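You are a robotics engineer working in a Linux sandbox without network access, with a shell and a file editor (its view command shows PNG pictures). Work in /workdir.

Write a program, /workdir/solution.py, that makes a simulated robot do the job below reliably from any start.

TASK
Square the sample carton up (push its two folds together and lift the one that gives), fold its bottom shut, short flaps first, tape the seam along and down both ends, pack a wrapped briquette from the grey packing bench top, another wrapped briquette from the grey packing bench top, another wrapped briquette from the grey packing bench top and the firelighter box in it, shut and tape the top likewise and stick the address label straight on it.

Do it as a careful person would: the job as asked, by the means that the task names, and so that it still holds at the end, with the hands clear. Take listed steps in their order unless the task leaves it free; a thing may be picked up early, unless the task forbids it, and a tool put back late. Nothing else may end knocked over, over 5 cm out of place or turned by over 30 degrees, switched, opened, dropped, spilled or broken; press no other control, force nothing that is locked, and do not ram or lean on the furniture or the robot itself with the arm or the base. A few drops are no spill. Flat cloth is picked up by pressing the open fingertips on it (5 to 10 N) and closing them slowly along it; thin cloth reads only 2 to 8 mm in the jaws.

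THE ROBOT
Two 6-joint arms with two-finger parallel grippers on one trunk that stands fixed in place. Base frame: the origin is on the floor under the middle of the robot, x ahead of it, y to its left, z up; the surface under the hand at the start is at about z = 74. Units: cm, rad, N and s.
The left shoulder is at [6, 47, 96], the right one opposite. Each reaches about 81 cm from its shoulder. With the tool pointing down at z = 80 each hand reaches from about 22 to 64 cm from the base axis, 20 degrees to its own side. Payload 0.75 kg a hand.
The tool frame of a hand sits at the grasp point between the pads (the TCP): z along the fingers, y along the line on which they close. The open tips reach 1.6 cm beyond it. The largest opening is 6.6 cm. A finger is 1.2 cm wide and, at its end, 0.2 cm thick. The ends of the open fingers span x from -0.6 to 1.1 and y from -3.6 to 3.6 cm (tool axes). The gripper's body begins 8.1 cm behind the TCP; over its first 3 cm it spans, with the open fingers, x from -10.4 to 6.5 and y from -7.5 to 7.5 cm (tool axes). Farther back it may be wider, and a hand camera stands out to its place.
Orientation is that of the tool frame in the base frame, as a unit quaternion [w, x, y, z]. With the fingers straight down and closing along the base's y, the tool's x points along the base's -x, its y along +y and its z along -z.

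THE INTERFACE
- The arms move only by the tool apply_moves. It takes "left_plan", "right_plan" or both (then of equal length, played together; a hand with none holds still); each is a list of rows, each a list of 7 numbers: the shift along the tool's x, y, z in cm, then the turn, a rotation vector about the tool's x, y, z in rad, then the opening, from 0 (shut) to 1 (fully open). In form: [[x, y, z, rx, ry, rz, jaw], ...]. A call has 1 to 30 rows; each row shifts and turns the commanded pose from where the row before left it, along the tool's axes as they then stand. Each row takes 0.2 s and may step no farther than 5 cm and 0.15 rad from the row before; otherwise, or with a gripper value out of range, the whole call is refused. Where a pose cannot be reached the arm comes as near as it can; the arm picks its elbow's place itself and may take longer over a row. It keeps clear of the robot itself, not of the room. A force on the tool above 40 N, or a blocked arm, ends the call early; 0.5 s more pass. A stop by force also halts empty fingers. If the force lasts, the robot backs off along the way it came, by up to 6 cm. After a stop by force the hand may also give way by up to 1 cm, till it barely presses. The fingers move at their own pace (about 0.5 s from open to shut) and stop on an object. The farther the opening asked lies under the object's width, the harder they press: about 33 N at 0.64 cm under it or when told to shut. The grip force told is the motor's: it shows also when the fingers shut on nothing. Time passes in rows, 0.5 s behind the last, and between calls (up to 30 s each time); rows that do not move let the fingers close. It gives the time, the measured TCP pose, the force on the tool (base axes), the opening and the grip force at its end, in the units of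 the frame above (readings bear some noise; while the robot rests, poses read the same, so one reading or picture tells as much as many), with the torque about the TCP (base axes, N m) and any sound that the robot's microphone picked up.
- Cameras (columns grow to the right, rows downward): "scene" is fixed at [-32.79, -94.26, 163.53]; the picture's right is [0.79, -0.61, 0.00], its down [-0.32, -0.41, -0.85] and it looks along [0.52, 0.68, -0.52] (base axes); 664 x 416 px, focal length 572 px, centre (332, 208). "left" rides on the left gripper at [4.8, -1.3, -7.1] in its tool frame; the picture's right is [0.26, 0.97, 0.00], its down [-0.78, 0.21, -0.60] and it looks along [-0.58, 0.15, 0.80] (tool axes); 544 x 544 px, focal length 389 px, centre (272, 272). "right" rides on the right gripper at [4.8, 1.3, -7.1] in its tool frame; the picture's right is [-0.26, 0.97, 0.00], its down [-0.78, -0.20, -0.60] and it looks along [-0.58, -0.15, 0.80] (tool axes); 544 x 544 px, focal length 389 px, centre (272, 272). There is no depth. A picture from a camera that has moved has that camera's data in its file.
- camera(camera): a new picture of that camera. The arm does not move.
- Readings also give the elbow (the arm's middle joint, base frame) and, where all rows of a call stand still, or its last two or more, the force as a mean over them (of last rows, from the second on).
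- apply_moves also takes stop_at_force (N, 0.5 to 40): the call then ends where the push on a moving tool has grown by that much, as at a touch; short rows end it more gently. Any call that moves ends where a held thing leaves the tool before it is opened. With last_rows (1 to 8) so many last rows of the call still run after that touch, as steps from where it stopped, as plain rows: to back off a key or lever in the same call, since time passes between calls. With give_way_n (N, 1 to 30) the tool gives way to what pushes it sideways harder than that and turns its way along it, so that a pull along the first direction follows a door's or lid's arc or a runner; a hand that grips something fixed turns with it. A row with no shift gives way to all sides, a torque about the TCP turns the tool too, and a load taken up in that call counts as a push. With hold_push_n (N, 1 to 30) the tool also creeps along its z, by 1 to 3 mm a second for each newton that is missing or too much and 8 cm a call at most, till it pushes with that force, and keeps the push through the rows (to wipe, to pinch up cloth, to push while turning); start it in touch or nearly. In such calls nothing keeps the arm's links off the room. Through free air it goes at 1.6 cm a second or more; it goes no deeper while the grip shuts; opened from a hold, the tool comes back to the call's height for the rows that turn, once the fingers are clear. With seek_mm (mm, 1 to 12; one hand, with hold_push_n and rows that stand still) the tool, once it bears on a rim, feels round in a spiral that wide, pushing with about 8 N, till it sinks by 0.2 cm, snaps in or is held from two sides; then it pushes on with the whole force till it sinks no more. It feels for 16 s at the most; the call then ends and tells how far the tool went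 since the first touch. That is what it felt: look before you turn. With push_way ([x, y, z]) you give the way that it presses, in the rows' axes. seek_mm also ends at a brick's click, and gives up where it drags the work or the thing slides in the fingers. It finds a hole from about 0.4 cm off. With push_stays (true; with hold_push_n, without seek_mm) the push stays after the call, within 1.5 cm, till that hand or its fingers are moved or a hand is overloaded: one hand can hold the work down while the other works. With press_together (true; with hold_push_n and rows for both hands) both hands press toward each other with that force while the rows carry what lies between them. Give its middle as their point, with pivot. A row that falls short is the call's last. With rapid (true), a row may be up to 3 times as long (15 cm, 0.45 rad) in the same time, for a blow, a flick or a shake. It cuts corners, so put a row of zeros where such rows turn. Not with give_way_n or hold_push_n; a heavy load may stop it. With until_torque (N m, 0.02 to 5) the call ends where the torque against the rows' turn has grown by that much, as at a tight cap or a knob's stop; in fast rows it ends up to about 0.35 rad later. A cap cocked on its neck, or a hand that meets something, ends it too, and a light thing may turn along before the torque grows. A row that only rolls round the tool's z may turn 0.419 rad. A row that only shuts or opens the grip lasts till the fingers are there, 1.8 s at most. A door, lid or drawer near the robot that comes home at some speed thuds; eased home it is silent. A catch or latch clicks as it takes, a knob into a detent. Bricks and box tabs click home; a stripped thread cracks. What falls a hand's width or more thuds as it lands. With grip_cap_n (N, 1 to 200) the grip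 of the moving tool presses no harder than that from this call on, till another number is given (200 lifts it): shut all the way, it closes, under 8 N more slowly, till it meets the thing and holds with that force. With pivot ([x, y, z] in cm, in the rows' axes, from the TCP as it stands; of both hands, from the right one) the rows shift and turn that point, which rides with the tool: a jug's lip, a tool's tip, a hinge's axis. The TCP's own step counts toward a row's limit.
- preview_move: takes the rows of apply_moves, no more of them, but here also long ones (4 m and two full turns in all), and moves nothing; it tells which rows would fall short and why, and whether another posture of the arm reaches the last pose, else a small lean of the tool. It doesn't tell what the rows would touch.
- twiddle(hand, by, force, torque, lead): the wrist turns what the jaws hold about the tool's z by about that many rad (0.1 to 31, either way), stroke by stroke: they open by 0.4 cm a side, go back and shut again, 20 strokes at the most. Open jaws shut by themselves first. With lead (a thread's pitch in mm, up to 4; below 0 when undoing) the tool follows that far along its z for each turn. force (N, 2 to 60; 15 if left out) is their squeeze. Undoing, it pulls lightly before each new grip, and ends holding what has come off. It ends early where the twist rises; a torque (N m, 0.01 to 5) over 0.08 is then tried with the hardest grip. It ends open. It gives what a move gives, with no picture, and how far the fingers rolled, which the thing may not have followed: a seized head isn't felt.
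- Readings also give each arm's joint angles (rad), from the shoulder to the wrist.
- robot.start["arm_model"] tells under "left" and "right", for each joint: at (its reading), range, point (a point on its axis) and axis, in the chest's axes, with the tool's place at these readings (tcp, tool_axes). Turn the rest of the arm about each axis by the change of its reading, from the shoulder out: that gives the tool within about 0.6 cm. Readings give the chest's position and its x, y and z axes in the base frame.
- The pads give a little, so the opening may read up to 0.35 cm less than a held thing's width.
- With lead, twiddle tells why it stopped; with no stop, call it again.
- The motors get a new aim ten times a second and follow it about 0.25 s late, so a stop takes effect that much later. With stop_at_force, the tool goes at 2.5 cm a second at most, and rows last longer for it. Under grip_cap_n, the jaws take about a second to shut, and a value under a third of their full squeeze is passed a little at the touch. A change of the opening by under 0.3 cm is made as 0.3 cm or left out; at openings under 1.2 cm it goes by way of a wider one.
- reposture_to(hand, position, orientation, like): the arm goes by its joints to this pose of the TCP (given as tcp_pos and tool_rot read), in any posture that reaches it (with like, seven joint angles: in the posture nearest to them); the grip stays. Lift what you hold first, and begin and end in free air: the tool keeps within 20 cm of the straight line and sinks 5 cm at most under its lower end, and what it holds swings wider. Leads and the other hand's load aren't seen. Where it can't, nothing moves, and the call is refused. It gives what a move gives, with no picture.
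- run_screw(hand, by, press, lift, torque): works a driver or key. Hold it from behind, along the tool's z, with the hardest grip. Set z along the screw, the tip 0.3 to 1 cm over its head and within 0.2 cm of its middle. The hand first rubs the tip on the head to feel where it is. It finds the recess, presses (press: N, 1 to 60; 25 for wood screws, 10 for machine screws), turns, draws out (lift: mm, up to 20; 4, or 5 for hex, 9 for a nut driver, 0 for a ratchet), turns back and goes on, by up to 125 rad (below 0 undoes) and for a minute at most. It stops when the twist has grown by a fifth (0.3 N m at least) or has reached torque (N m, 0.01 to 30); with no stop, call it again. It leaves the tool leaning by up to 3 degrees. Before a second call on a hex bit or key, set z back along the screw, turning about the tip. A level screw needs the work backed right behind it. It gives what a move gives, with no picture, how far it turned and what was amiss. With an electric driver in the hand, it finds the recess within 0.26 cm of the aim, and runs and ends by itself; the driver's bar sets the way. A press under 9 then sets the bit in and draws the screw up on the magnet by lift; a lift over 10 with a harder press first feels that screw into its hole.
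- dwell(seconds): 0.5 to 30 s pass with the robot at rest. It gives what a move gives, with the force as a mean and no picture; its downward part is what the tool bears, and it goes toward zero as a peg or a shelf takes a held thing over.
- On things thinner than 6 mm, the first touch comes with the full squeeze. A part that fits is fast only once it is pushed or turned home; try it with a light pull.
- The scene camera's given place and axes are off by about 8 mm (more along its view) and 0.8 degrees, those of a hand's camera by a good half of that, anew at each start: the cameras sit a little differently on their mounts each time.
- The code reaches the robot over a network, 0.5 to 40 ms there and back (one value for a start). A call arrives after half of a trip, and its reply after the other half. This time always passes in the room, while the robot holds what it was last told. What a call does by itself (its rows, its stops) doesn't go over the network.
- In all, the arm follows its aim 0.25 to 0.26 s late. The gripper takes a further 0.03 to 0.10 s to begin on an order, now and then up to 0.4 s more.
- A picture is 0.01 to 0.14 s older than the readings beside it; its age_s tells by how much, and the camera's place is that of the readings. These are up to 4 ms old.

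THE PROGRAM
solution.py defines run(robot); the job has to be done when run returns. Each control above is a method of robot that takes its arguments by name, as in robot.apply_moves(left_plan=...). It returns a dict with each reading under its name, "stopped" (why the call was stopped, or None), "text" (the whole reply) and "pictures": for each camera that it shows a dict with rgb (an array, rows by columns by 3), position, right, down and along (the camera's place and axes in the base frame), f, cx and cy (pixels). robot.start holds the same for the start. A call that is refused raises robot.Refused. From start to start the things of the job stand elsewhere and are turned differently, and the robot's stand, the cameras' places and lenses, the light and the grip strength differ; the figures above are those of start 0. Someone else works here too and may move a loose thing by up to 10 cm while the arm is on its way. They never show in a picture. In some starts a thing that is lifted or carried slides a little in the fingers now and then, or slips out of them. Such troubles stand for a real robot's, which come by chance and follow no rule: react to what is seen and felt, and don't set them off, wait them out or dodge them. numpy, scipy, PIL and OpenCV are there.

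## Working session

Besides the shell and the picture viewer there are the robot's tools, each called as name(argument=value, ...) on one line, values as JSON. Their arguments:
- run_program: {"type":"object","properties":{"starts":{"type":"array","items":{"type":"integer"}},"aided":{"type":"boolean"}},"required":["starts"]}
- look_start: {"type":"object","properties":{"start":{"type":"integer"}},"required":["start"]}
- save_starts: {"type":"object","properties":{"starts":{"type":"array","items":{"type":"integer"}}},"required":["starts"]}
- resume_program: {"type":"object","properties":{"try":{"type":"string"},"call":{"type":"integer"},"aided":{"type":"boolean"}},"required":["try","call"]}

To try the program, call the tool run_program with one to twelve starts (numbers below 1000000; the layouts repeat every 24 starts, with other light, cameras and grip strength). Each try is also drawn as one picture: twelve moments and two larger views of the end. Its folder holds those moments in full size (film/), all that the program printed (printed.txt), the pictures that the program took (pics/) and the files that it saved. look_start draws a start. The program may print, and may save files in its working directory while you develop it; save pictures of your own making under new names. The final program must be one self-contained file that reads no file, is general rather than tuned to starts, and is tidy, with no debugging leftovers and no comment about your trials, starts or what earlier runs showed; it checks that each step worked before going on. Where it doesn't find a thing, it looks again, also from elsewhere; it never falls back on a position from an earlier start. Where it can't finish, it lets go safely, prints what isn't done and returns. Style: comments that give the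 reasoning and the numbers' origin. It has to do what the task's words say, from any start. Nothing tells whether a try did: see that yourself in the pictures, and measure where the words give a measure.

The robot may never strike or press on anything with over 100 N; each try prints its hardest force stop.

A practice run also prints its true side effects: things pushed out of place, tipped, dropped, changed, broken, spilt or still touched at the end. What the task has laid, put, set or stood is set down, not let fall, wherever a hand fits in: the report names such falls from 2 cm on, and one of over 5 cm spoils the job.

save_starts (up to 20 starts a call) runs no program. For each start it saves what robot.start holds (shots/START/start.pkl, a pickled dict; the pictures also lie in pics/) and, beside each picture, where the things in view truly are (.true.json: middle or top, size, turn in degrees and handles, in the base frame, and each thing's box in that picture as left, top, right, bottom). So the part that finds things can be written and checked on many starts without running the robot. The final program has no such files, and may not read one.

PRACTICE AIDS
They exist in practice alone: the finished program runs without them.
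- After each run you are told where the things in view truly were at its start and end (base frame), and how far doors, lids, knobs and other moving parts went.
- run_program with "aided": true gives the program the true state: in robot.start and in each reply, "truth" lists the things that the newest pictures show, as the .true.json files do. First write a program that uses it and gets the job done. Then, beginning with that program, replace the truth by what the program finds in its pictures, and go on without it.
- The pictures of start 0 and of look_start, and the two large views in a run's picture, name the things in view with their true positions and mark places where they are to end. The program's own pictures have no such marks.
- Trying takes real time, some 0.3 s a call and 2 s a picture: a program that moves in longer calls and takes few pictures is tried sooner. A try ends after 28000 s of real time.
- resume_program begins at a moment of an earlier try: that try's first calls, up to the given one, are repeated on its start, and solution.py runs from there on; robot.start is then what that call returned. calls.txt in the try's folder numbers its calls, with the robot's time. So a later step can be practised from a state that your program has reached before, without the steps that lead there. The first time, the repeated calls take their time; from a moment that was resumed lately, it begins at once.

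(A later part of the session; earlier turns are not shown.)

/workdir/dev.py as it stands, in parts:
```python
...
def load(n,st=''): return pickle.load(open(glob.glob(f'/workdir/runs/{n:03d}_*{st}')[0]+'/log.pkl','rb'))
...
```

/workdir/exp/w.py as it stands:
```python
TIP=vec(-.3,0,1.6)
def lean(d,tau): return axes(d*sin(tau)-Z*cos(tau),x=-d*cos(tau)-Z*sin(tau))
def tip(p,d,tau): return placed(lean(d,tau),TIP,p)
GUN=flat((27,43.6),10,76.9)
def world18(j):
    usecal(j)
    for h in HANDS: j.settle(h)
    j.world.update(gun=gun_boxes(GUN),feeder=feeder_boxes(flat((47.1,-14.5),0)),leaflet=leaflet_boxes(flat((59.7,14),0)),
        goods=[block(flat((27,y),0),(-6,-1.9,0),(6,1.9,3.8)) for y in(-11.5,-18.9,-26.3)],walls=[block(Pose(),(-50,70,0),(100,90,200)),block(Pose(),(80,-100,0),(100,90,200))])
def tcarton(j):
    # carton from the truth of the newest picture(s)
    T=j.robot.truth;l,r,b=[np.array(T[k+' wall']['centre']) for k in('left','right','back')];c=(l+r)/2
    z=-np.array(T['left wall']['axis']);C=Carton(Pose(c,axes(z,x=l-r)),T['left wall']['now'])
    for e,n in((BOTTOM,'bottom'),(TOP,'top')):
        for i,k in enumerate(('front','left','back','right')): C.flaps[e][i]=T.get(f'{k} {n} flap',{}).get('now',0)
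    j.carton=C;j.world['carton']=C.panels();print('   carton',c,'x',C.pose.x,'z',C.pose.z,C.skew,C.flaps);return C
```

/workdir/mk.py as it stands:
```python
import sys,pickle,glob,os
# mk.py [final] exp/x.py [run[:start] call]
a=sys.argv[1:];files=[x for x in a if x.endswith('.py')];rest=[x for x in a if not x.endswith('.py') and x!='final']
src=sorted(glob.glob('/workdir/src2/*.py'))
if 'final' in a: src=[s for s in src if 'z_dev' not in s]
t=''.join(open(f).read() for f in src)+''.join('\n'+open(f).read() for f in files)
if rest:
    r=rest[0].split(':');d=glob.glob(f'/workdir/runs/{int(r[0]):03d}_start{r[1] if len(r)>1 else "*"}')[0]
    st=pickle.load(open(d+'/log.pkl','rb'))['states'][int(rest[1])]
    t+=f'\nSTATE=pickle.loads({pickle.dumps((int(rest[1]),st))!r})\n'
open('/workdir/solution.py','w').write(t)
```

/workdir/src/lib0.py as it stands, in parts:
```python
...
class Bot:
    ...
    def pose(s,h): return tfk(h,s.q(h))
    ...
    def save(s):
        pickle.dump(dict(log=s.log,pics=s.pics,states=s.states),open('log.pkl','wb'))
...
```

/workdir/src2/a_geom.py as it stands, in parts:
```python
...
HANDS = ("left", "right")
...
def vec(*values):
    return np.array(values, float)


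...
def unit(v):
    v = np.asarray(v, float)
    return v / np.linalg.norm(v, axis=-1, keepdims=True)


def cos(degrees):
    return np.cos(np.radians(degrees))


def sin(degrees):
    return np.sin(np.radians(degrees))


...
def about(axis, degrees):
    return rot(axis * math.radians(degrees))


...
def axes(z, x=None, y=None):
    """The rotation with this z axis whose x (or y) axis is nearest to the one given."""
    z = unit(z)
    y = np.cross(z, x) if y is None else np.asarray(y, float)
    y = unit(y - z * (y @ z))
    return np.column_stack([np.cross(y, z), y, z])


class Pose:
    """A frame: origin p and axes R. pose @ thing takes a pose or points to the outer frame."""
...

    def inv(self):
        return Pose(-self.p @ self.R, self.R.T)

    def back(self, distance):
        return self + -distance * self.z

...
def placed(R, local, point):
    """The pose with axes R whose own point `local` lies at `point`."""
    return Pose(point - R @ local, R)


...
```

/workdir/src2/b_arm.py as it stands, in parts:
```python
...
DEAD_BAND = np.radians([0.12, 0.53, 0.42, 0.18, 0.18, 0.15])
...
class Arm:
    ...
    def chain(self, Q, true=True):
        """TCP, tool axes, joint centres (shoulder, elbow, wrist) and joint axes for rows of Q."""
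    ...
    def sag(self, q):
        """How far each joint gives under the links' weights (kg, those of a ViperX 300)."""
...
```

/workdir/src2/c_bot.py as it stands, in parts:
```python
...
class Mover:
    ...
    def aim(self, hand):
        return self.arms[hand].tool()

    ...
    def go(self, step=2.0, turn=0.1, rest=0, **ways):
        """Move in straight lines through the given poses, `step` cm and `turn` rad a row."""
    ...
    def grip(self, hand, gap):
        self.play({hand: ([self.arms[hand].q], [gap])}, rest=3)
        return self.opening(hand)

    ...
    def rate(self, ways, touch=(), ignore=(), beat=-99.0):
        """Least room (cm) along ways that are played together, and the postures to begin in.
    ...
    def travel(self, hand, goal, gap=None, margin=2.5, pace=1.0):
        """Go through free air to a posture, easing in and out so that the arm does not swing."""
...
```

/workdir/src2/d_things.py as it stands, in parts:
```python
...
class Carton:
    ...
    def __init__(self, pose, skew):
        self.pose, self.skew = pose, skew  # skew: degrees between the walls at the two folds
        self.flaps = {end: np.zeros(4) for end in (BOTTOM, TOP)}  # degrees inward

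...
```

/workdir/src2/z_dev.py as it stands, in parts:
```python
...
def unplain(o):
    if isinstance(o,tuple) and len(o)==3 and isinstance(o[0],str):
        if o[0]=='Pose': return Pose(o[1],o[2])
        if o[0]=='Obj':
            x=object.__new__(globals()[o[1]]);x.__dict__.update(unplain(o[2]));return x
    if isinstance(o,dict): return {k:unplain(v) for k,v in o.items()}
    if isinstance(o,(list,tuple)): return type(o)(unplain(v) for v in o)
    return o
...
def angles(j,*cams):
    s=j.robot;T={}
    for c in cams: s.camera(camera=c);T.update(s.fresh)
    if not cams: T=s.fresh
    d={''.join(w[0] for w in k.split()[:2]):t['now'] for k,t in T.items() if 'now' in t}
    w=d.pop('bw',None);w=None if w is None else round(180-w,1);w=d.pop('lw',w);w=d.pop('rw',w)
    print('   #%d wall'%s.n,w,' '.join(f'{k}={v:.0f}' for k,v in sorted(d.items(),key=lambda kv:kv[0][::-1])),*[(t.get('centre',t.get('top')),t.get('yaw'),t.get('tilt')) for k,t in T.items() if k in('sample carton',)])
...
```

```bash
cd /workdir && cat runs/020_start18/printed.txt && cat runs/020_start18/calls.txt && ls runs/020_start18 runs/020_start18/film && cat show.py && cat exp/gun.py && python3 -c "
import json
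print(json.dumps(json.load(open([__import__('glob').glob('shots/18/pics/*scene*.true.json')][0][0])),indent=None))"
```

```text
0.5097937833592732 {'left': array([ 0.18,  0.17,  2.34,  0.67,  0.66, -1.97]), 'right': array([ 0.9 ,  0.57,  1.58,  0.19,  0.83, -0.79])}
#3 l [34.5 34.  81.8] d [-0.1 -0.1 -0. ] r0.4 F [ 3. -1. -3.] g 6.6  
#4 r [34.5 -6.3 81.8] d [0.1 0.1 0.3] r0.3 F [0. 0. 2.] g 6.6  
#5 l [34.5 34.  75.8] d [-0.   0.2  0. ] r0.3 F [1. 1. 2.] g 6.6  
#5 r [34.5 -6.3 76. ] d [-0.  -0.   0.3] r0.3 F [-0.  1.  2.] g 6.6  
   #6 wall 2.0 bb=0 fb=0 lb=0 lt=0 rt=-0
#7 l [34.5 34.  75.8] d [ 0.1  0.5 -0. ] r0.6 F [-0.  3.  6.] g 6.6  
#7 r [34.5 -2.9 76. ] d [ 0.8 -0.9  0.2] r0.9 F [ -2. -12.   6.] g 6.6  
   #8 wall 2.0 fb=0 lb=0 bt=0 ft=0 lt=0 rt=-0
#9 l [34.5 34.  75.8] d [ 0.1  0.6 -0.1] r1.4 F [-2.  7.  9.] g 6.6  
#9 r [34.5 -1.5 81.8] d [ 1.4 -1.9 -1.1] r2.4 F [ -0. -10.  -2.] g 6.6  
   #10 wall 3.9 lb=0 rb=-0 bt=0 ft=0 lt=0 rt=-0
#11 l [34.5 34.  75.8] d [ 0.1  0.7 -0.1] r1.2 F [-2.  4. 11.] g 6.6  
#11 r [34.5 -0.5 85.3] d [ 0.9 -1.  -0.5] r1.2 F [ 1. -5. -2.] g 6.6  
   #12 wall 30.9 lb=0 rb=-0 bt=0 ft=0 lt=0 rt=-0
#13 l [34.5 26.  79.3] d [ 0.1  0.7 -0.3] r0.8 F [-0.  4. -3.] g 6.6  
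#13 r [34.5 -8.8 86. ] d [ 0.3 -0.8 -0.5] r0.8 F [ 4. -0. -1.] g 6.6  
   #14 wall 38.8 bb=0 lb=0 rb=-0 bt=0 ft=0 lt=0 rt=-0
#15 l [34.5 25.4 82.4] d [ 0.1  0.5 -0.3] r0.7 F [ 3.  4. -3.] g 6.6  
#15 r [34.5 -5.3 88.1] d [ 0.3 -0.7 -0.4] r1.1 F [ 2. -2.  0.] g 6.6  
   #16 wall 73.1 bb=0 fb=0 lb=0 rb=-0 bt=0 ft=0 lt=0 rt=-0
#17 l [34.5 24.8 84. ] d [ 0.1  0.3 -0.1] r0.7 F [ 2.  1. -1.] g 6.6  
#17 r [34.5 -1.7 89.4] d [ 0.4 -0.3  0.4] r0.8 F [-3. -6.  4.] g 6.6  
   #18 wall 96.9 bb=0 fb=0 lb=0 rb=-0 bt=0 ft=0 lt=0 rt=-0
#19 l [34.5 24.4 85. ] d [ 0.1  0.4 -0.3] r0.4 F [-0.  3. -3.] g 6.6  
#19 r [34.5  1.6 89.8] d [ 0.4 -0.2  0.7] r1.0 F [-2. -5.  4.] g 6.6  
   #20 wall 113.6 bb=0 lb=0 rb=-0 bt=0 ft=0 lt=0 rt=-0 ([34.3, 13.6, 79.0], -90.0, 26)
#21 l [34.5 26.3 79.2] d [-0.1  0.2 -0.1] r0.4 F [1. 2. 1.] g 6.6  
#21 r [34.5  1.6 89.8] d [ 0.4 -0.   0.7] r1.0 F [-2. -4.  4.] g 6.6  
   #22 wall 99.3 bb=0 lb=0 rb=-0 bt=0 ft=0 lt=0 rt=-0 ([34.3, 14.3, 76.3], -90.0, 11)
#23 l [34.5 26.6 76.4] d [ 0.   0.2 -0. ] r0.3 F [-2.  3.  2.] g 6.6  
#23 r [34.5  1.  89.8] d [0.4 0.  0.7] r1.2 F [2. 3. 5.] g 6.6  
   #24 wall 89.7 fb=0 lb=0 rb=-0 bt=0 ft=0 lt=0 rt=-0 ([34.3, 14.5, 74.8], -90.0, 3)
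#25 l [34.5 29.1 76.4] d [-0.2  0.  -0.2] r0.5 F [ 3. -1. -3.] g 6.6  
#25 r [34.5 -1.5 89.8] d [ 0.4 -0.2  0.2] r0.5 F [4. 3. 2.] g 6.6  
   #26 wall 75.4 bb=0 fb=0 lb=0 rb=-0 bt=0 lt=0 rt=-0 ([34.3, 14.5, 74.2], -90.0, 0)
   #30 wall 74.6 bb=0 fb=0 lb=0 rb=-0 bt=0 lt=0 rt=-0 ([34.3, 14.5, 74.2], -90.0, 0)
   carton [34.3  12.55 81.65] x [0.01 1.   0.  ] z [ 1.   -0.01 -0.  ] 74.6 {-1: array([ 0.,  0.,  0., -0.]), 1: array([ 0.,  0.,  0., -0.])}
1 0.8 s reposture_to
2 1.5 s reposture_to
3 6.0 s apply_moves
4 9.7 s apply_moves
5 11.8 s apply_moves
6 11.8 s camera
7 13.4 s apply_moves
8 13.4 s camera
9 15.5 s apply_moves
10 15.5 s camera
11 17.0 s apply_moves
12 17.0 s camera
13 19.8 s apply_moves
14 19.8 s camera
15 21.5 s apply_moves
16 21.5 s camera
17 23.1 s apply_moves
18 23.1 s camera
19 24.6 s apply_moves
20 24.6 s camera
21 26.8 s apply_moves
22 26.8 s camera
23 28.1 s apply_moves
24 28.1 s camera
25 29.4 s apply_moves
26 29.4 s camera
27 39.9 s dwell
28 39.9 s camera
29 40.0 s camera
30 40.0 s camera
runs/020_start18:
calls.txt
film
film.png
log.pkl
pics
printed.txt
solution.py

runs/020_start18/film:
00_0s.png
01_6s.png
02_12s.png
03_13s.png
04_17s.png
05_20s.png
06_23s.png
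07_25s.png
08_28s.png
09_29s.png
10_40s.png
11_40s.png
import sys
from dev import *
# show.py run[:start] cam cols scale [call numbers]
a=sys.argv[1].split(':');L=load(int(a[0]),'start'+a[1] if len(a)>1 else '');cams=sys.argv[2];crop=None;sel=sys.argv[5:]
if sel and sel[0].startswith('c='): crop=list(map(int,sel[0][2:].split(',')));sel=sel[1:]
def ok(n): return not sel or any((int(s.split('-')[0])<=n<=int(s.split('-')[-1])) for s in sel)
P=[p for p in L['pics'] if p['cam'][0] in cams and ok(p['n'])]
sheet([p['rgb'] if not crop else p['rgb'][crop[1]:crop[3],crop[0]:crop[2]] for p in P],int(sys.argv[3]),'a.png',float(sys.argv[4]),['%d%s'%(p['n'],p['cam'][0]) for p in P])
usecal(18)
CAMP={'left':A(4.8,-1.3,-7.1),'right':A(4.8,1.3,-7.1)}
CAMA={'left':unit([-.58,.15,.8]),'right':unit([-.58,-.15,.8])}
def viewpose(h,eye,at,up=Z):
    # the part of the picture above the fingers looks at the point; 'up' is where the tool's -x goes
    a=unit(CAMA[h]+A(.15,0,.1));F0=frame(a,x=X);F1=frame(np.array(at,float)-eye,x=-np.array(up,float));R=F1@F0.T
    return np.array(eye,float)-R@CAMP[h],R
GU=5.
ROLLER=A(-(23.1-GU),-3.7,0)
def gunpose(c,tilt,d=Y):
    # roller centre c, moving along d; tilt>0 leans the handle forward
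    z=np.cross(d,Z);R=rot(-z*rad(tilt))@frame(z,x=Z)
    return np.array(c,float)-R@ROLLER,R
{"time_s": 0.0, "things": [{"name": "wrapped briquette", "centre": [27.0, -18.9, 75.9], "size": [12.0, 3.8, 3.8], "yaw": 2.0, "tilt": 0, "foot_top_z": [74.0, 77.8], "box": [334, 274, 375, 297]}, {"name": "sample carton inside", "top": [30.0, 21.5, 81.8], "size": [20.8, 13.8], "yaw": -90.0}, {"name": "wrapped briquette", "centre": [27.0, -26.3, 75.9], "size": [12.0, 3.8, 3.8], "yaw": 4.0, "tilt": 0, "foot_top_z": [74.0, 77.8], "box": [355, 292, 390, 323]}, {"name": "wrapped briquette", "centre": [27.0, -11.5, 75.9], "size": [12.0, 3.8, 3.8], "yaw": 0.0, "tilt": 0, "foot_top_z": [74.0, 77.8], "box": [320, 260, 361, 283]}, {"name": "firelighter box", "centre": [46.0, -27.4, 75.5], "size": [9.0, 5.0, 3.0], "yaw": 174.0, "tilt": 0, "foot_top_z": [74.0, 77.0], "box": [410, 268, 448, 297]}, {"name": "address label", "centre": [44.5, -14.5, 81.5], "size": [7.6, 11.4, 0.0], "yaw": -90.0, "tilt": 0, "foot_top_z": [81.4, 81.6], "box": [376, 225, 423, 257]}, {"name": "sample carton left wall", "centre": [34.5, 25.0, 74.8], "moves": "turns", "axis": [-1.0, 0.0, 0.0], "pivot": [34.5, 17.5, 74.9], "now": 2.0, "shut_open": [90.0, 0.0], "box": [280, 173, 326, 207]}, {"name": "sample carton left top flap", "centre": [43.0, 25.0, 74.8], "handles": [[46.0, 25.0, 74.8]], "moves": "turns", "axis": [0.0, 1.0, -0.03], "pivot": [39.2, 25.0, 74.8], "now": 0.0, "shut_open": [90.0, 0.0], "box": [306, 166, 346, 197]}, {"name": "sample carton front top flap", "centre": [43.4, 21.5, 74.2], "handles": [[46.4, 21.5, 74.2]], "moves": "turns", "axis": [0.0, -1.0, 0.0], "pivot": [39.6, 21.5, 74.2], "now": 0.0, "shut_open": [90.0, 0.0]}, {"name": "sample carton back wall", "centre": [34.5, 6.5, 75.1], "moves": "turns",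 "axis": [-1.0, 0.0, 0.0], "pivot": [34.5, -4.5, 74.9], "now": 178.0, "shut_open": [90.0, 0.0], "box": [300, 197, 336, 253]}, {"name": "sample carton back top flap", "centre": [43.4, 6.5, 75.1], "handles": [[46.4, 6.5, 75.1]], "moves": "turns", "axis": [0.0, 1.0, 0.0], "pivot": [39.6, 6.5, 75.1], "now": 0.0, "shut_open": [90.0, 0.0], "box": [329, 190, 384, 234]}, {"name": "sample carton left bottom flap", "centre": [26.0, 25.0, 74.8], "handles": [[23.0, 22.6, 74.9]], "moves": "turns", "axis": [0.0, -1.0, 0.03], "pivot": [29.8, 25.0, 74.8], "now": 0.0, "shut_open": [90.0, 0.0], "box": [260, 182, 301, 216]}, {"name": "sample carton front bottom flap", "centre": [25.6, 21.5, 74.2], "handles": [[22.6, 25.1, 74.2]], "moves": "turns", "axis": [0.0, 1.0, 0.0], "pivot": [29.4, 21.5, 74.2], "now": 0.0, "shut_open": [90.0, 0.0], "box": [259, 191, 299, 232]}, {"name": "sample carton right wall", "centre": [34.5, 3.0, 74.4], "moves": "turns", "axis": [-1.0, 0.0, 0.0], "pivot": [34.5, 10.5, 74.3], "now": 2.0, "shut_open": [90.0, 0.0]}, {"name": "sample carton back bottom flap", "centre": [25.6, 6.5, 75.1], "handles": [[22.6, 2.9, 75.1]], "moves": "turns", "axis": [0.0, -1.0, 0.0], "pivot": [29.4, 6.5, 75.1], "now": 0.0, "shut_open": [90.0, 0.0], "box": [279, 208, 335, 262]}, {"name": "label feeder", "centre": [47.1, -14.5, 77.7], "size": [12.0, 11.8, 7.5], "yaw": -90.0, "tilt": 0, "foot_top_z": [74.0, 81.5], "box": [379, 218, 436, 274]}]}
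```

View /workdir/start0/pics/000_scene.png

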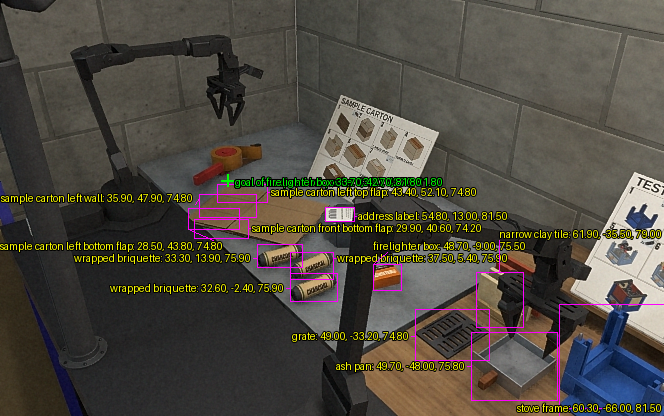

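```bash
cd /workdir && cat >> exp/w.py <<'EOF'
CAMP={'left':vec(4.8,-1.3,-7.1),'right':vec(4.8,1.3,-7.1)}
CAMA={'left':unit([-.58,.15,.8]),'right':unit([-.58,-.15,.8])}
def viewpose(h,eye,at,up=Z):
    a=unit(CAMA[h]+vec(-.15,0,-.1));F0=axes(a,x=X);F1=axes(np.array(at,float)-eye,x=-np.array(up,float));R=F1@F0.T
    return Pose(np.array(eye,float)-R@CAMP[h],R)
def goto(j,h,pose,gap=None,**kw):
    room,st=j.rate({h:[pose]},**kw)
    if room<0.5: print('  room',h,round(room,1))
    j.travel(h,st[h],gap)
def peek(j,h,eye,at,up=Z):
    goto(j,h,viewpose(h,vec(*eye),at,up));angles(j,h)
def dwell(j,s): j.reply=j.robot.dwell(seconds=s)
EOF
cat > exp/s5.py <<'EOF'
def main(j):
    x=Y;H=vec(34.5,3,74.35)
    def st(th,be,tl,tr,up=0,back=0):
        return tip(H+Z*up+22*(cos(be)*x+sin(be)*Z)+x*(.2+back)+Z*.2,-x,tl),tip(H+Z*(up-.7)+15*(-cos(th-be)*x+sin(th-be)*Z)-x*(.2+back),x,tr)
    dwell(j,30);angles(j,'scene')
    for s in [st(100,10,48,35),st(90,2.5,48,35),st(90,2.5,48,35,back=2.5),st(70,2.5,48,35,back=2.5)]:
        j.go(left=s[0],right=s[1],step=.8);angles(j,'scene')
    dwell(j,10);angles(j,'left','right','scene');tcarton(j)
    j.go(left=j.aim('left').back(4),right=j.aim('right').back(4)+Z*10-Y*15)
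    for y in (24,6):
        peek(j,'left',(49,y,101),(66,y,88))
EOF
python3 mk.py exp/w.py exp/s5.py 20 20
```

```text
(no output)
```

resume_program(try="runs/020_start18", call=20, aided=true)

```text
start 18: the program crashed; ended at 72 s after 14 calls; force stops 0; side effects: none; picture: runs/021_start18/film.png
truly, at the start (base frame, cm): wrapped briquette middle [27.0, -18.9, 75.9], turned 2.0 degrees; sample carton inside top [30.0, 21.5, 81.8], turned -90.0 degrees; wrapped briquette middle [27.0, -26.3, 75.9], turned 4.0 degrees; wrapped briquette middle [27.0, -11.5, 75.9], turned 0.0 degrees; firelighter box middle [46.0, -27.4, 75.5], turned 174.0 degrees; address label middle [44.5, -14.5, 81.5], turned -90.0 degrees; sample carton left wall middle [34.5, 25.0, 74.8], turned to 2.0 degrees (shut 90.0, open 0.0); sample carton left top flap middle [43.0, 25.0, 74.8], turned to 0.0 degrees (shut 90.0, open 0.0); sample carton front top flap middle [43.4, 21.5, 74.2], turned to 0.0 degrees (shut 90.0, open 0.0); sample carton back wall middle [34.5, 6.5, 75.1], turned to 178.0 degrees (shut 90.0, open 0.0); sample carton back top flap middle [43.4, 6.5, 75.1], turned to 0.0 degrees (shut 90.0, open 0.0); sample carton left bottom flap middle [26.0, 25.0, 74.8], turned to 0.0 degrees (shut 90.0, open 0.0); sample carton front bottom flap middle [25.6, 21.5, 74.2], turned to 0.0 degrees (shut 90.0, open 0.0); sample carton right wall middle [34.5, 3.0, 74.4], turned to 2.0 degrees (shut 90.0, open 0.0); sample carton back bottom flap middle [25.6, 6.5, 75.1], turned to 0.0 degrees (shut 90.0, open 0.0); label feeder middle [47.1, -14.5, 77.7], turned -90.0 degrees
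truly, at the end (base frame, cm): sample carton middle [34.3, 14.5, 74.2], turned -91.0 degrees; wrapped briquette middle [27.0, -18.9, 75.9], turned 2.0 degrees; wrapped briquette middle [27.0, -26.3, 75.9], turned 4.0 degrees; wrapped briquette middle [27.0, -11.5, 75.9], turned 0.0 degrees; firelighter box middle [46.0, -27.4, 75.5], turned 174.0 degrees; address label middle [44.5, -14.5, 81.5], turned -90.0 degrees; sample carton left wall middle [34.3, 22.7, 81.3], turned to 66.6 degrees (shut 90.0, open 0.0); sample carton right wall middle [34.1, 0.4, 81.2], turned to 66.6 degrees (shut 90.0, open 0.0); sample carton left bottom flap middle [25.8, 22.8, 81.3], turned to 0.0 degrees (shut 90.0, open 0.0); sample carton left top flap middle [42.8, 22.6, 81.3], turned to 0.0 degrees (shut 90.0, open 0.0); sample carton right top flap middle [42.6, 0.3, 81.2], turned to -0.0 degrees (shut 90.0, open 0.0); sample carton right bottom flap middle [25.6, 0.5, 81.2], turned to -0.0 degrees (shut 90.0, open 0.0); sample carton back wall middle [34.2, 8.6, 88.3], turned to 113.4 degrees (shut 90.0, open 0.0); sample carton front bottom flap middle [25.4, 14.6, 74.2], turned to 0.1 degrees (shut 90.0, open 0.0); sample carton front top flap middle [43.1, 14.4, 74.2], turned to 0.0 degrees (shut 90.0, open 0.0); sample carton back top flap middle [43.1, 8.5, 88.3], turned to 0.0 degrees (shut 90.0, open 0.0)
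truly, parts that move: sample carton left wall turns from 90 (shut) to 0 (open) degrees: 2 at the start, 2 to 116.1 on the way, 66.6 at the end; sample carton left top flap turns from 90 (shut) to 0 (open) degrees: 0 at the start, 0 to 0 on the way, 0 at the end; sample carton front top flap turns from 90 (shut) to 0 (open) degrees: 0 at the start, 0 to 0 on the way, 0 at the end; sample carton back wall turns from 90 (shut) to 0 (open) degrees: 178 at the start, 63.9 to 178 on the way, 113.4 at the end; sample carton back top flap turns from 90 (shut) to 0 (open) degrees: 0 at the start, 0 to 0 on the way, 0 at the end; sample carton left bottom flap turns from 90 (shut) to 0 (open) degrees: 0 at the start, 0 to 0 on the way, 0 at the end; sample carton front bottom flap turns from 90 (shut) to 0 (open) degrees: 0 at the start, 0 to 0.1 on the way, 0.1 at the end; sample carton right wall turns from 90 (shut) to 0 (open) degrees: 2 at the start, 2 to 116.1 on the way, 66.6 at the end
   #22 wall 116.1 bb=0 fb=0 lb=0 rb=-0 bt=0 ft=0 lt=0 rt=-0
#23 l [34.5 26.3 79.2] d [-0.1  0.3 -0.1] r0.5 F [-0.  2.  1.] g 6.6  
#23 r [34.5  1.6 89.8] d [0.4 0.  0.7] r1.0 F [ 0. -2.  5.] g 6.6  
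   #24 wall 99.5 bb=0 lb=0 rb=-0 bt=0 ft=0 lt=0 rt=-0 ([34.3, 14.4, 76.3], -90.0, 11)
#25 l [34.5 26.6 76.4] d [0.  0.3 0. ] r0.5 F [-3.  2.  1.] g 6.6  
#25 r [34.5  1.  89.8] d [0.4 0.1 0.7] r1.4 F [3. 3. 4.] g 6.6  
   #26 wall 90.0 fb=0 lb=0 rb=-0 bt=0 ft=0 lt=0 rt=-0 ([34.3, 14.5, 74.9], -90.0, 4)
#27 l [34.5 29.1 76.4] d [-0. -0. -0.] r0.2 F [ 1. -0. -2.] g 6.6  
#27 r [34.5 -1.5 89.8] d [ 0.3 -0.2  0.1] r0.6 F [4. 3. 2.] g 6.6  
   #28 wall 75.6 bb=0 lb=0 rb=-0 bt=0 ft=0 lt=0 rt=-0 ([34.3, 14.5, 74.2], -90.0, 0)
#29 l [34.5 29.1 76.4] d [-0.1  0.1 -0.1] r0.3 F [ 2. -0. -1.] g 6.6  
#29 r [34.5 -6.6 88.6] d [-0.1 -0.2 -0.3] r0.3 F [ 3.  3. -2.] g 6.6  
   #30 wall 66.6 fb=0 lb=0 rb=-0 bt=0 ft=0 lt=0 rt=-0 ([34.3, 14.5, 74.2], -91.0, 0)
   #34 wall 66.6 fb=0 lb=0 rb=-0 bt=0 ft=0 lt=0 rt=-0 ([34.3, 14.5, 74.2], -91.0, 0)
   carton [34.2  11.55 81.25] x [0.01 1.   0.  ] z [ 1.   -0.01 -0.  ] 66.6 {-1: array([ 0.1,  0. ,  0. , -0. ]), 1: array([ 0.,  0.,  0., -0.])}
Traceback (most recent call last):
  File "solution.py", line 605, in run
    main(j)
    ~~~~^^^
  File "solution.py", line 648, in main
    j.go(left=j.aim('left').back(4),right=j.aim('right').back(4)+Z*10-Y*15)
                                          ~~~~~~~~~~~~~~~~~~~~~~~~~~~^~~~~
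TypeError: unsupported operand type(s) for -: 'Pose' and 'float'
```

```bash
cd /workdir && python3 - <<'EOF'
import re
s=open('src2/a_geom.py').read()
s=s.replace('''    def inv(self):''','''    def __sub__(self, shift):
        return Pose(self.p - shift, self.R)

    def inv(self):''')
open('src2/a_geom.py','w').write(s)
EOF
cat > exp/s5.py <<'EOF'
def main(j):
    x=Y;H=vec(34.5,3,74.35)
    def st(th,be,tl,tr,up=0,back=0):
        return tip(H+Z*up+22*(cos(be)*x+sin(be)*Z)+x*(.2+back)+Z*.2,-x,tl),tip(H+Z*(up-.7)+15*(-cos(th-be)*x+sin(th-be)*Z)-x*(.2+back),x,tr)
    for s in [st(126,36,50,40),st(136,46,52,45),st(146,56,52,48),st(156,66,52,48),st(146,56,52,48),st(131,41,52,48),st(115,25,52,48),st(100,10,50,40),st(90,2.5,50,40,back=2.5)]:
        j.go(left=s[0],right=s[1],step=.8);angles(j,'scene')
    dwell(j,1);angles(j,'left','right','scene');tcarton(j)
    j.go(left=j.aim('left').back(4),right=j.aim('right').back(4)+Z*10-Y*15)
    for y in (24,6):
        peek(j,'left',(49,y,101),(66,y,88))
EOF
python3 mk.py exp/w.py exp/s5.py 20 20
```

```text
(no output)
```

resume_program(try="runs/020_start18", call=20, aided=true)

```text
start 18: the program ran to its end; ended at 57 s after 28 calls; force stops 0; side effects: none; picture: runs/022_start18/film.png
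truly, at the start (base frame, cm): wrapped briquette middle [27.0, -18.9, 75.9], turned 2.0 degrees; sample carton inside top [30.0, 21.5, 81.8], turned -90.0 degrees; wrapped briquette middle [27.0, -26.3, 75.9], turned 4.0 degrees; wrapped briquette middle [27.0, -11.5, 75.9], turned 0.0 degrees; firelighter box middle [46.0, -27.4, 75.5], turned 174.0 degrees; address label middle [44.5, -14.5, 81.5], turned -90.0 degrees; sample carton left wall middle [34.5, 25.0, 74.8], turned to 2.0 degrees (shut 90.0, open 0.0); sample carton left top flap middle [43.0, 25.0, 74.8], turned to 0.0 degrees (shut 90.0, open 0.0); sample carton front top flap middle [43.4, 21.5, 74.2], turned to 0.0 degrees (shut 90.0, open 0.0); sample carton back wall middle [34.5, 6.5, 75.1], turned to 178.0 degrees (shut 90.0, open 0.0); sample carton back top flap middle [43.4, 6.5, 75.1], turned to 0.0 degrees (shut 90.0, open 0.0); sample carton left bottom flap middle [26.0, 25.0, 74.8], turned to 0.0 degrees (shut 90.0, open 0.0); sample carton front bottom flap middle [25.6, 21.5, 74.2], turned to 0.0 degrees (shut 90.0, open 0.0); sample carton right wall middle [34.5, 3.0, 74.4], turned to 2.0 degrees (shut 90.0, open 0.0); sample carton back bottom flap middle [25.6, 6.5, 75.1], turned to 0.0 degrees (shut 90.0, open 0.0); label feeder middle [47.1, -14.5, 77.7], turned -90.0 degrees
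truly, at the end (base frame, cm): sample carton middle [34.9, 14.3, 74.2], turned -90.0 degrees; wrapped briquette middle [27.0, -18.9, 75.9], turned 2.0 degrees; wrapped briquette middle [27.0, -26.3, 75.9], turned 4.0 degrees; firelighter box middle [46.0, -27.4, 75.5], turned 174.0 degrees; address label middle [44.5, -14.5, 81.5], turned -90.0 degrees; sample carton back top flap middle [43.8, 13.9, 89.5], turned to 0.0 degrees (shut 90.0, open 0.0); sample carton right top flap middle [43.4, 2.9, 81.8], turned to -0.0 degrees (shut 90.0, open 0.0); carton leaflet middle [69.4, 14.0, 87.3], turned -90.0 degrees; sample carton back wall middle [34.9, 13.9, 89.5], turned to 91.7 degrees (shut 90.0, open 0.0); sample carton right wall middle [35.0, 2.9, 81.9], turned to 88.3 degrees (shut 90.0, open 0.0); sample carton left top flap middle [43.4, 25.3, 81.9], turned to 0.0 degrees (shut 90.0, open 0.0); label feeder middle [47.1, -14.5, 77.7], turned -90.0 degrees; sample carton back bottom flap middle [26.0, 13.8, 89.5], turned to 0.0 degrees (shut 90.0, open 0.0); sample carton right bottom flap middle [26.5, 2.9, 81.8], turned to 0.0 degrees (shut 90.0, open 0.0); sample carton front bottom flap middle [26.0, 14.2, 74.3], turned to 1.2 degrees (shut 90.0, open 0.0); sample carton left bottom flap middle [26.4, 25.2, 81.9], turned to 0.0 degrees (shut 90.0, open 0.0)
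truly, parts that move: sample carton left wall turns from 90 (shut) to 0 (open) degrees: 2 at the start, 2 to 135 on the way, 88.3 at the end; sample carton left top flap turns from 90 (shut) to 0 (open) degrees: 0 at the start, 0 to 0 on the way, 0 at the end; sample carton front top flap turns from 90 (shut) to 0 (open) degrees: 0 at the start, 0 to 0.4 on the way, 0.4 at the end; sample carton back wall turns from 90 (shut) to 0 (open) degrees: 178 at the start, 45 to 178 on the way, 91.7 at the end; sample carton back top flap turns from 90 (shut) to 0 (open) degrees: 0 at the start, 0 to 0 on the way, 0 at the end; sample carton left bottom flap turns from 90 (shut) to 0 (open) degrees: 0 at the start, 0 to 0 on the way, 0 at the end; sample carton front bottom flap turns from 90 (shut) to 0 (open) degrees: 0 at the start, 0 to 2.1 on the way, 1.2 at the end; sample carton right wall turns from 90 (shut) to 0 (open) degrees: 2 at the start, 2 to 135 on the way, 88.3 at the end
3] r0.4 F [ 0.  2. -4.] g 6.6  
#23 r [34.5  1.5 89.6] d [ 0.4 -0.1  0.6] r1.0 F [2. 1. 4.] g 6.6  
   #24 wall 135.0 bb=0 lb=0 rb=-0 bt=0 lt=0 rt=-0 ([34.3, 11.2, 82.1], -90.0, 47)
#25 l [34.5 16.9 93.5] d [ 1.2  1.8 -0.6] r2.1 F [ 0. 14. -2.] g 6.6  
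#25 r [34.5  1.4 89.5] d [ 1.4 -1.3  0.3] r1.5 F [ -1. -14.   7.] g 6.6  
   #26 wall 135.0 bb=0 lb=0 rb=-0 bt=0 lt=0 rt=-0 ([35.5, 10.9, 83.0], -92.0, 55)
#27 l [34.5 13.6 95.4] d [ 2.4  2.6 -0.2] r3.6 F [-3. 21.  6.] g 6.6  
#27 r [34.5  1.4 89.5] d [ 3.  -2.9 -0.5] r3.6 F [  0. -20.  -4.] g 6.56  
   #28 wall 135.0 bb=0 lb=0 rb=-0 bt=0 lt=0 rt=-0 ([36.9, 10.3, 84.2], -90.0, 67)
#29 l [34.5 16.9 93.5] d [1.3 0.7 0.9] r2.2 F [4. 7. 8.] g 6.56  
#29 r [34.5  1.4 89.5] d [ 2.3 -1.9 -0. ] r2.7 F [ 2. -7.  1.] g 6.56  
   #30 wall 135.0 bb=0 lb=0 rb=0 bt=0 lt=0 rt=-0 ([36.3, 11.1, 84.0], -84.0, 62)
#31 l [34.5 21.2 89.7] d [1.  0.8 0.4] r2.0 F [2. 6. 6.] g 6.56  
#31 r [34.5  1.4 89.5] d [ 1.1 -0.8  0.6] r2.2 F [ 2. -2.  4.] g 6.56  
   #32 wall 125.8 bb=0 lb=0 rb=0 bt=0 lt=0 rt=-0 ([35.8, 12.6, 82.0], -87.0, 44)
#33 l [34.5 24.6 84.6] d [ 0.2  0.1 -0.1] r0.4 F [1. 1. 1.] g 6.6  
#33 r [34.5  1.4 89.5] d [ 0.5 -0.4  0.6] r1.1 F [ 0. -0.  1.] g 6.6  
   #34 wall 113.9 fb=2 lb=0 rb=0 bt=0 ft=0 lt=0 rt=-0 ([35.0, 13.5, 79.2], -87.0, 26)
#35 l [34.5 26.3 79.2] d [-0.2  0.1 -0.1] r0.3 F [-2.  1.  1.] g 6.6  
#35 r [34.5  1.5 89.7] d [ 0.4 -0.   0.8] r1.1 F [-1. -3.  4.] g 6.6  
   #36 wall 100.3 bb=0 fb=1 lb=0 rb=0 bt=0 lt=0 rt=-0 ([34.8, 14.0, 76.3], -89.0, 11)
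#37 l [34.5 29.1 76.3] d [ 0.1 -0.   0.1] r0.2 F [-3. -0.  2.] g 6.6  
#37 r [34.5 -1.6 89.7] d [-0.2 -0.1 -0.4] r0.5 F [ 4.  3. -2.] g 6.6  
   #38 wall 88.3 bb=0 fb=1 lb=0 rb=0 ft=0 lt=0 rt=-0 ([34.9, 14.3, 74.2], -90.0, 0)
   #42 wall 88.3 bb=0 fb=1 lb=0 rb=0 ft=0 lt=0 rt=-0 ([34.9, 14.3, 74.2], -90.0, 0)
   carton [34.95 14.1  81.9 ] x [ 0.  1. -0.] z [ 1. -0. -0.] 88.3 {-1: array([1.2, 0. , 0. , 0. ]), 1: array([ 0.4,  0. ,  0. , -0. ])}
#43 l [34.5 32.2 78.9] d [-0.  -0.  -0.1] r0.1 F [ 2.  0. -3.] g 6.6  
#43 r [ 34.5 -19.2 102.7] d [ 0.2 -0.2 -0. ] r0.2 F [3. 1. 0.] g 6.6  
#44 l [53.4 31.7 93.2] d [-0.1  0.2  0. ] r0.3 F [-4.  1. -0.] g 6.6  
#45 l [54.6 23.8 94.4] d [ 0.  -0.1  0.2] r0.4 F [-5.  2. -1.] g 6.6  
   #46 wall 88.3 bb=0 lb=0 rb=0 bt=0 rt=-0 ([34.9, 14.3, 74.2], -90.0, 0)
  room left -5.9
#47 l [53.7  6.5 94.1] d [-0.   0.   0.4] r0.3 F [-2.  0.  0.] g 6.6  
   #48 wall 88.3 bb=0 fb=1 lb=0 rb=0 bt=0 rt=-0 ([34.9, 14.3, 74.2], -90.0, 0)
```

```bash
cd /workdir && python3 show.py 22 l 2 1.5 46-48
```

```text
(no output)
```

View /workdir/tmp/a.png

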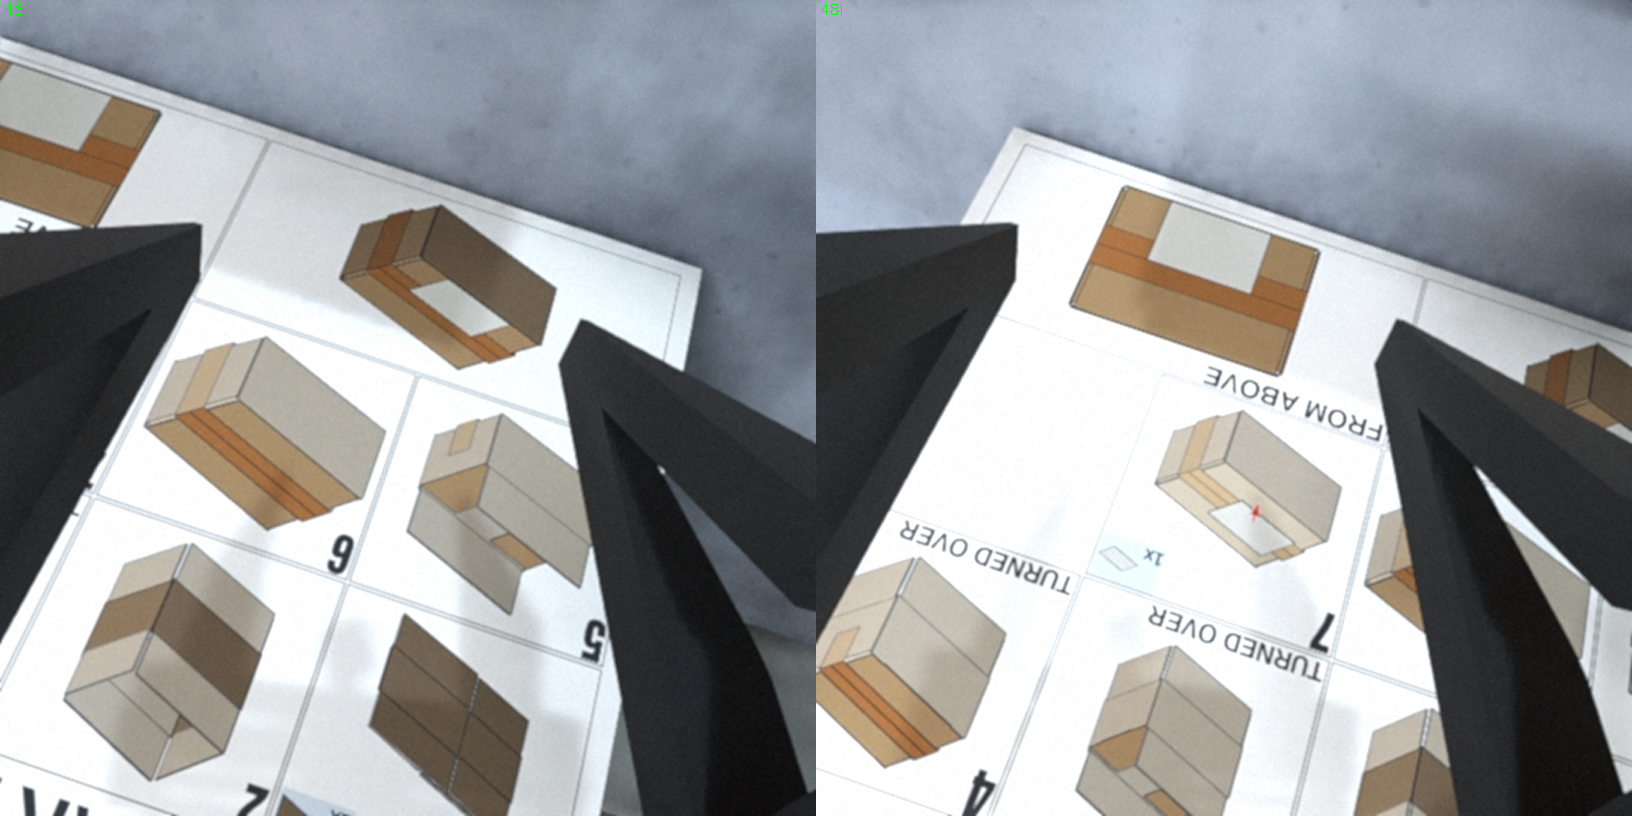

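```bash
cd /workdir && cat >> exp/w.py <<'EOF'
GU=5.
HOLD=Pose((GU,0,0),axes(-Z,x=-X))   # tool in gun frame
ROLLER=vec(23.1,-3.7,0)
def takegun(j,h='left',gun=GUN):
    g=gun@HOLD
    goto(j,h,g+Z*7,5.5);j.go(**{h:g},step=1);print('gap',j.grip(h,0))
    j.world.pop('gun',None)
EOF
cat > exp/t3.py <<'EOF'
def main(j):
    j.go(left=j.aim('left').back(4),right=j.aim('right').back(2))
    angles(j,'left','right','scene');C=tcarton(j)
    c=C.pose.p
    j.go(right=[tip(c-Y*14,Y,60),tip(c-Y*11.3,Y,60)],step=1)
    takegun(j)
    def gp(x,y,yaw): return placed(about(Z,yaw),ROLLER,vec(x,y,82.1))@HOLD
    j.go(left=[j.aim('left')+Z*5.2]);angles(j,'left')
    wy=c[1]+11.3+1.15
    for yaw in (-35,-90,-125):
        j.go(left=[gp(c[0]+3,wy+3,yaw)])
        j.go(left=[gp(c[0]+3,wy-3,yaw)],step=.5)
        j.go(left=[gp(c[0]-3,wy-3,yaw)],step=.5);angles(j,'left')
        j.go(left=[gp(c[0]-3,wy+3,yaw)],step=1);angles(j,'left')
EOF
python3 mk.py exp/w.py exp/t3.py 22 42
```

```text
(no output)
```

resume_program(try="runs/022_start18", call=42, aided=true)

```text
start 18: the program crashed; ended at 63 s after 13 calls; force stops 1, the hardest at 41 N; side effects: order carton right is still touched; order gun is still touched; picture: runs/023_start18/film.png
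truly, at the start (base frame, cm): wrapped briquette middle [27.0, -18.9, 75.9], turned 2.0 degrees; sample carton inside top [30.0, 21.5, 81.8], turned -90.0 degrees; wrapped briquette middle [27.0, -26.3, 75.9], turned 4.0 degrees; wrapped briquette middle [27.0, -11.5, 75.9], turned 0.0 degrees; firelighter box middle [46.0, -27.4, 75.5], turned 174.0 degrees; address label middle [44.5, -14.5, 81.5], turned -90.0 degrees; sample carton left wall middle [34.5, 25.0, 74.8], turned to 2.0 degrees (shut 90.0, open 0.0); sample carton left top flap middle [43.0, 25.0, 74.8], turned to 0.0 degrees (shut 90.0, open 0.0); sample carton front top flap middle [43.4, 21.5, 74.2], turned to 0.0 degrees (shut 90.0, open 0.0); sample carton back wall middle [34.5, 6.5, 75.1], turned to 178.0 degrees (shut 90.0, open 0.0); sample carton back top flap middle [43.4, 6.5, 75.1], turned to 0.0 degrees (shut 90.0, open 0.0); sample carton left bottom flap middle [26.0, 25.0, 74.8], turned to 0.0 degrees (shut 90.0, open 0.0); sample carton front bottom flap middle [25.6, 21.5, 74.2], turned to 0.0 degrees (shut 90.0, open 0.0); sample carton right wall middle [34.5, 3.0, 74.4], turned to 2.0 degrees (shut 90.0, open 0.0); sample carton back bottom flap middle [25.6, 6.5, 75.1], turned to 0.0 degrees (shut 90.0, open 0.0); label feeder middle [47.1, -14.5, 77.7], turned -90.0 degrees
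truly, at the end (base frame, cm): sample carton middle [36.8, 14.0, 74.2], turned -92.0 degrees; wrapped briquette middle [27.0, -18.9, 75.9], turned 2.0 degrees; wrapped briquette middle [27.0, -26.3, 75.9], turned 4.0 degrees; wrapped briquette middle [27.0, -11.5, 75.9], turned 0.0 degrees; firelighter box middle [46.0, -27.4, 75.5], turned 174.0 degrees; address label middle [44.5, -14.5, 81.5], turned -90.0 degrees; sample carton right wall middle [36.4, 2.2, 81.9], turned to 85.4 degrees (shut 90.0, open 0.0); red tape gun middle [31.6, 37.9, 82.1], turned -34.0 degrees; sample carton right top flap middle [44.9, 1.9, 81.8], turned to -0.0 degrees (shut 90.0, open 0.0); sample carton right bottom flap middle [27.9, 2.5, 81.9], turned to 0.0 degrees (shut 90.0, open 0.0); sample carton back wall middle [36.9, 12.8, 89.5], turned to 94.6 degrees (shut 90.0, open 0.0); sample carton left bottom flap middle [28.7, 24.8, 82.0], turned to 0.0 degrees (shut 90.0, open 0.0); sample carton back top flap middle [45.7, 12.5, 89.5], turned to 0.0 degrees (shut 90.0, open 0.0); sample carton back bottom flap middle [28.0, 13.1, 89.6], turned to 0.0 degrees (shut 90.0, open 0.0); sample carton front top flap middle [45.6, 13.6, 74.2], turned to 1.1 degrees (shut 90.0, open 0.0); sample carton front bottom flap middle [27.9, 14.3, 74.4], turned to 1.1 degrees (shut 90.0, open 0.0)
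truly, parts that move: sample carton left wall turns from 90 (shut) to 0 (open) degrees: 2 at the start, 2 to 135 on the way, 88.8 at the end; sample carton left top flap turns from 90 (shut) to 0 (open) degrees: 0 at the start, 0 to 0 on the way, 0 at the end; sample carton front top flap turns from 90 (shut) to 0 (open) degrees: 0 at the start, 0 to 1.1 on the way, 1.1 at the end; sample carton back wall turns from 90 (shut) to 0 (open) degrees: 178 at the start, 45 to 178 on the way, 94.6 at the end; sample carton back top flap turns from 90 (shut) to 0 (open) degrees: 0 at the start, 0 to 0 on the way, 0 at the end; sample carton left bottom flap turns from 90 (shut) to 0 (open) degrees: 0 at the start, 0 to 0 on the way, 0 at the end; sample carton front bottom flap turns from 90 (shut) to 0 (open) degrees: 0 at the start, 0 to 2.1 on the way, 1.1 at the end; sample carton right wall turns from 90 (shut) to 0 (open) degrees: 2 at the start, 2 to 135 on the way, 85.4 at the end
#43 l [34.5 32.2 78.9] d [-0.  -0.  -0.1] r0.1 F [ 2. -1. -4.] g 6.6  
#43 r [34.5 -2.9 91.2] d [-0.  -0.1 -0.4] r0.7 F [ 2.  3. -2.] g 6.6  
   #46 wall 88.3 bb=0 lb=0 rb=0 bt=0 lt=0 rt=-0 ([34.9, 14.3, 74.2], -90.0, 0)
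   carton [34.95 14.1  81.9 ] x [ 0.  1. -0.] z [ 1. -0. -0.] 88.3 {-1: array([1.2, 0. , 0. , 0. ]), 1: array([ 0.4,  0. ,  0. , -0. ])}
#47 r [35.   1.3 82.4] d [-0.  -0.1  0.1] r0.1 F [-2. -4.  2.] g 6.6  
#48 l [31.9 44.5 83.9] d [ 0.1 -0.1  0. ] r0.3 F [ 3. -1. -1.] g 5.52  
#49 l [31.9 44.5 76.9] d [0.  0.1 0.1] r0.2 F [ 2. -0.  2.] g 5.52  
#50 l [31.9 44.5 76.9] d [0.  0.1 0. ] r0.3 F [2. 0. 4.] g 2.16  
gap 2.16
#51 l [31.9 44.5 82.1] d [-0.3  0.1 -0.2] r1.0 F [-1. -0. -7.] g 2.16  
   #52 wall 88.8 bb=0 fb=1 lb=0 rb=0 bt=0 rt=-0 ([35.0, 14.5, 74.2], -90.0, 0)
#53 l [25.2 43.  82.1] d [ 1.6 -0.6  0.6] r3.1 F [18. -9. -6.] g 2.16  
#54 l [25.2 37.  82.1] d [1.5 2.1 0.2] r2.8 F [13. 24. -3.] g 2.16  
#55 l [19.2 37.  82.1] d [7.7 2.  0.5] r3.7 F [ 4.  1. -6.] g 2.16 stopped in row 4 (left hand): the force on the tool passed its limit at 41 N (the readings 
Traceback (most recent call last):
  File "solution.py", line 608, in run
    main(j)
    ~~~~^^^
  File "solution.py", line 662, in main
    j.go(left=[gp(c[0]-3,wy-3,yaw)],step=.5);angles(j,'left')
    ~~~~^^^^^^^^^^^^^^^^^^^^^^^^^^^^^^^^^^^^
  File "solution.py", line 369, in go
    self.play(paths, rest)
    ~~~~~~~~~^^^^^^^^^^^^^
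  File "solution.py", line 349, in play
    raise Trouble(self.reply["stopped"])
<run_path>.Trouble: stopped in row 4 (left hand): the force on the tool passed its limit at 41 N (the readings are from after the stop); the commanded pose is now the measured one
```

```bash
cd /workdir && cat > d2.py <<'EOF'
import glob,pickle,sys,json
from PIL import Image,ImageDraw
for _f in sorted(glob.glob('/workdir/src2/*.py'))+['/workdir/exp/w.py']: exec(compile(open(_f).read(),_f,'exec'))
def load(run,st='*'):
    return pickle.load(open(glob.glob(f'/workdir/runs/{int(run):03d}_start{st}')[0]+'/log.pkl','rb'))
def sheet(ims,cols,name='a.png',scale=1.,labels=None):
    ims=[cv2.resize(np.ascontiguousarray(i),None,fx=scale,fy=scale,interpolation=cv2.INTER_AREA if scale<1 else cv2.INTER_CUBIC) for i in ims]
    h=max(i.shape[0] for i in ims);w=max(i.shape[1] for i in ims);S=np.zeros((h*-(-len(ims)//cols),w*cols,3),np.uint8)
    for k,i in enumerate(ims):
        if i.ndim==2: i=np.dstack([i]*3)
        if labels: cv2.putText(i,str(labels[k]),(3,14),0,.5,(0,255,0),1)
        S[k//cols*h:k//cols*h+i.shape[0],k%cols*w:k%cols*w+i.shape[1]]=i
    Image.fromarray(S).save('/workdir/tmp/'+name)
class Fake:
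    class Refused(Exception): pass
def jobat(run,call,st='*'):
    L=load(run,st);r=Fake();r.start=[x[2] for x in L['log'] if x[0]<=call][-1]
    j=object.__new__(globals().get('Job',Mover));Mover.__init__(j,r);j.__dict__.update(unplain(L['states'][call]));return j
EOF
cat > tmp/fitk.py <<'EOF'
from d2 import *
D=[];T=[]
for run in (20,21,22,23):
    L=load(run)
    for n,name,r in L['log']:
        if name!='apply_moves' or r['stopped']: continue
        A=unplain(L['states'][n])['arms']
        for h in HANDS:
            a=A[h];q=np.delete(r[h+'_joint angles'],2);cmd=a.q-a.sag(a.q)+DEAD_BAND*a.trend
            p,R,(s,e,w),ax=a.chain(q,False);F=np.array(r[h+'_ft_force']);M=np.array(r[h+'_wrist_torque'])
            c=np.array([s,s,e,w,w,w])[:,0];tau=((np.cross(p-c,F)/100+M)*ax[0]).sum(1)
            D.append(np.degrees(np.r_[q-cmd,a.sag(q)]));T.append(tau)
D=np.array(D);T=np.array(T)
for i in range(6):
    A=np.c_[T[:,i],D[:,6+i]];k=np.linalg.lstsq(A,D[:,i],rcond=None)[0];print(i,'deg/Nm, sag factor',k.round(3),'res',np.std(D[:,i]-A@k).round(3),'range',T[:,i].min().round(2),T[:,i].max().round(2))
EOF
PYTHONPATH=. python3 tmp/fitk.py
```

```text
Traceback (most recent call last):
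  File "/workdir/tmp/fitk.py", line 1, in <module>
    from d2 import *
  File "/workdir/d2.py", line 3, in <module>
    for _f in sorted(glob.glob('/workdir/src2/*.py'))+['/workdir/exp/w.py']: exec(compile(open(_f).read(),_f,'exec'))
                                                                             ~~~~^^^^^^^^^^^^^^^^^^^^^^^^^^^^^^^^^^^^
  File "/workdir/src2/a_geom.py", line 4, in <module>
    import cv2
ModuleNotFoundError: No module named 'cv2'
```

```bash
cd /workdir && echo $PYTHONPATH; cat > py <<'EOF'
#!/bin/bash
PYTHONPATH=/workdir:$PYTHONPATH OMP_NUM_THREADS=1 OPENBLAS_NUM_THREADS=1 exec python3 "$@"
EOF
chmod +x py; ./py tmp/fitk.py
```

```text
0 deg/Nm, sag factor [0.75 0.  ] res 0.341 range -5.92 1.0
1 deg/Nm, sag factor [0.31 0.96] res 0.583 range -2.88 3.26
2 deg/Nm, sag factor [0.3  1.18] res 0.375 range -7.27 5.88
3 deg/Nm, sag factor [0.74 2.53] res 0.306 range -3.33 0.69
4 deg/Nm, sag factor [0.14 2.38] res 0.323 range -3.72 1.88
5 deg/Nm, sag factor [5.13 0.  ] res 0.427 range -0.53 0.1
```

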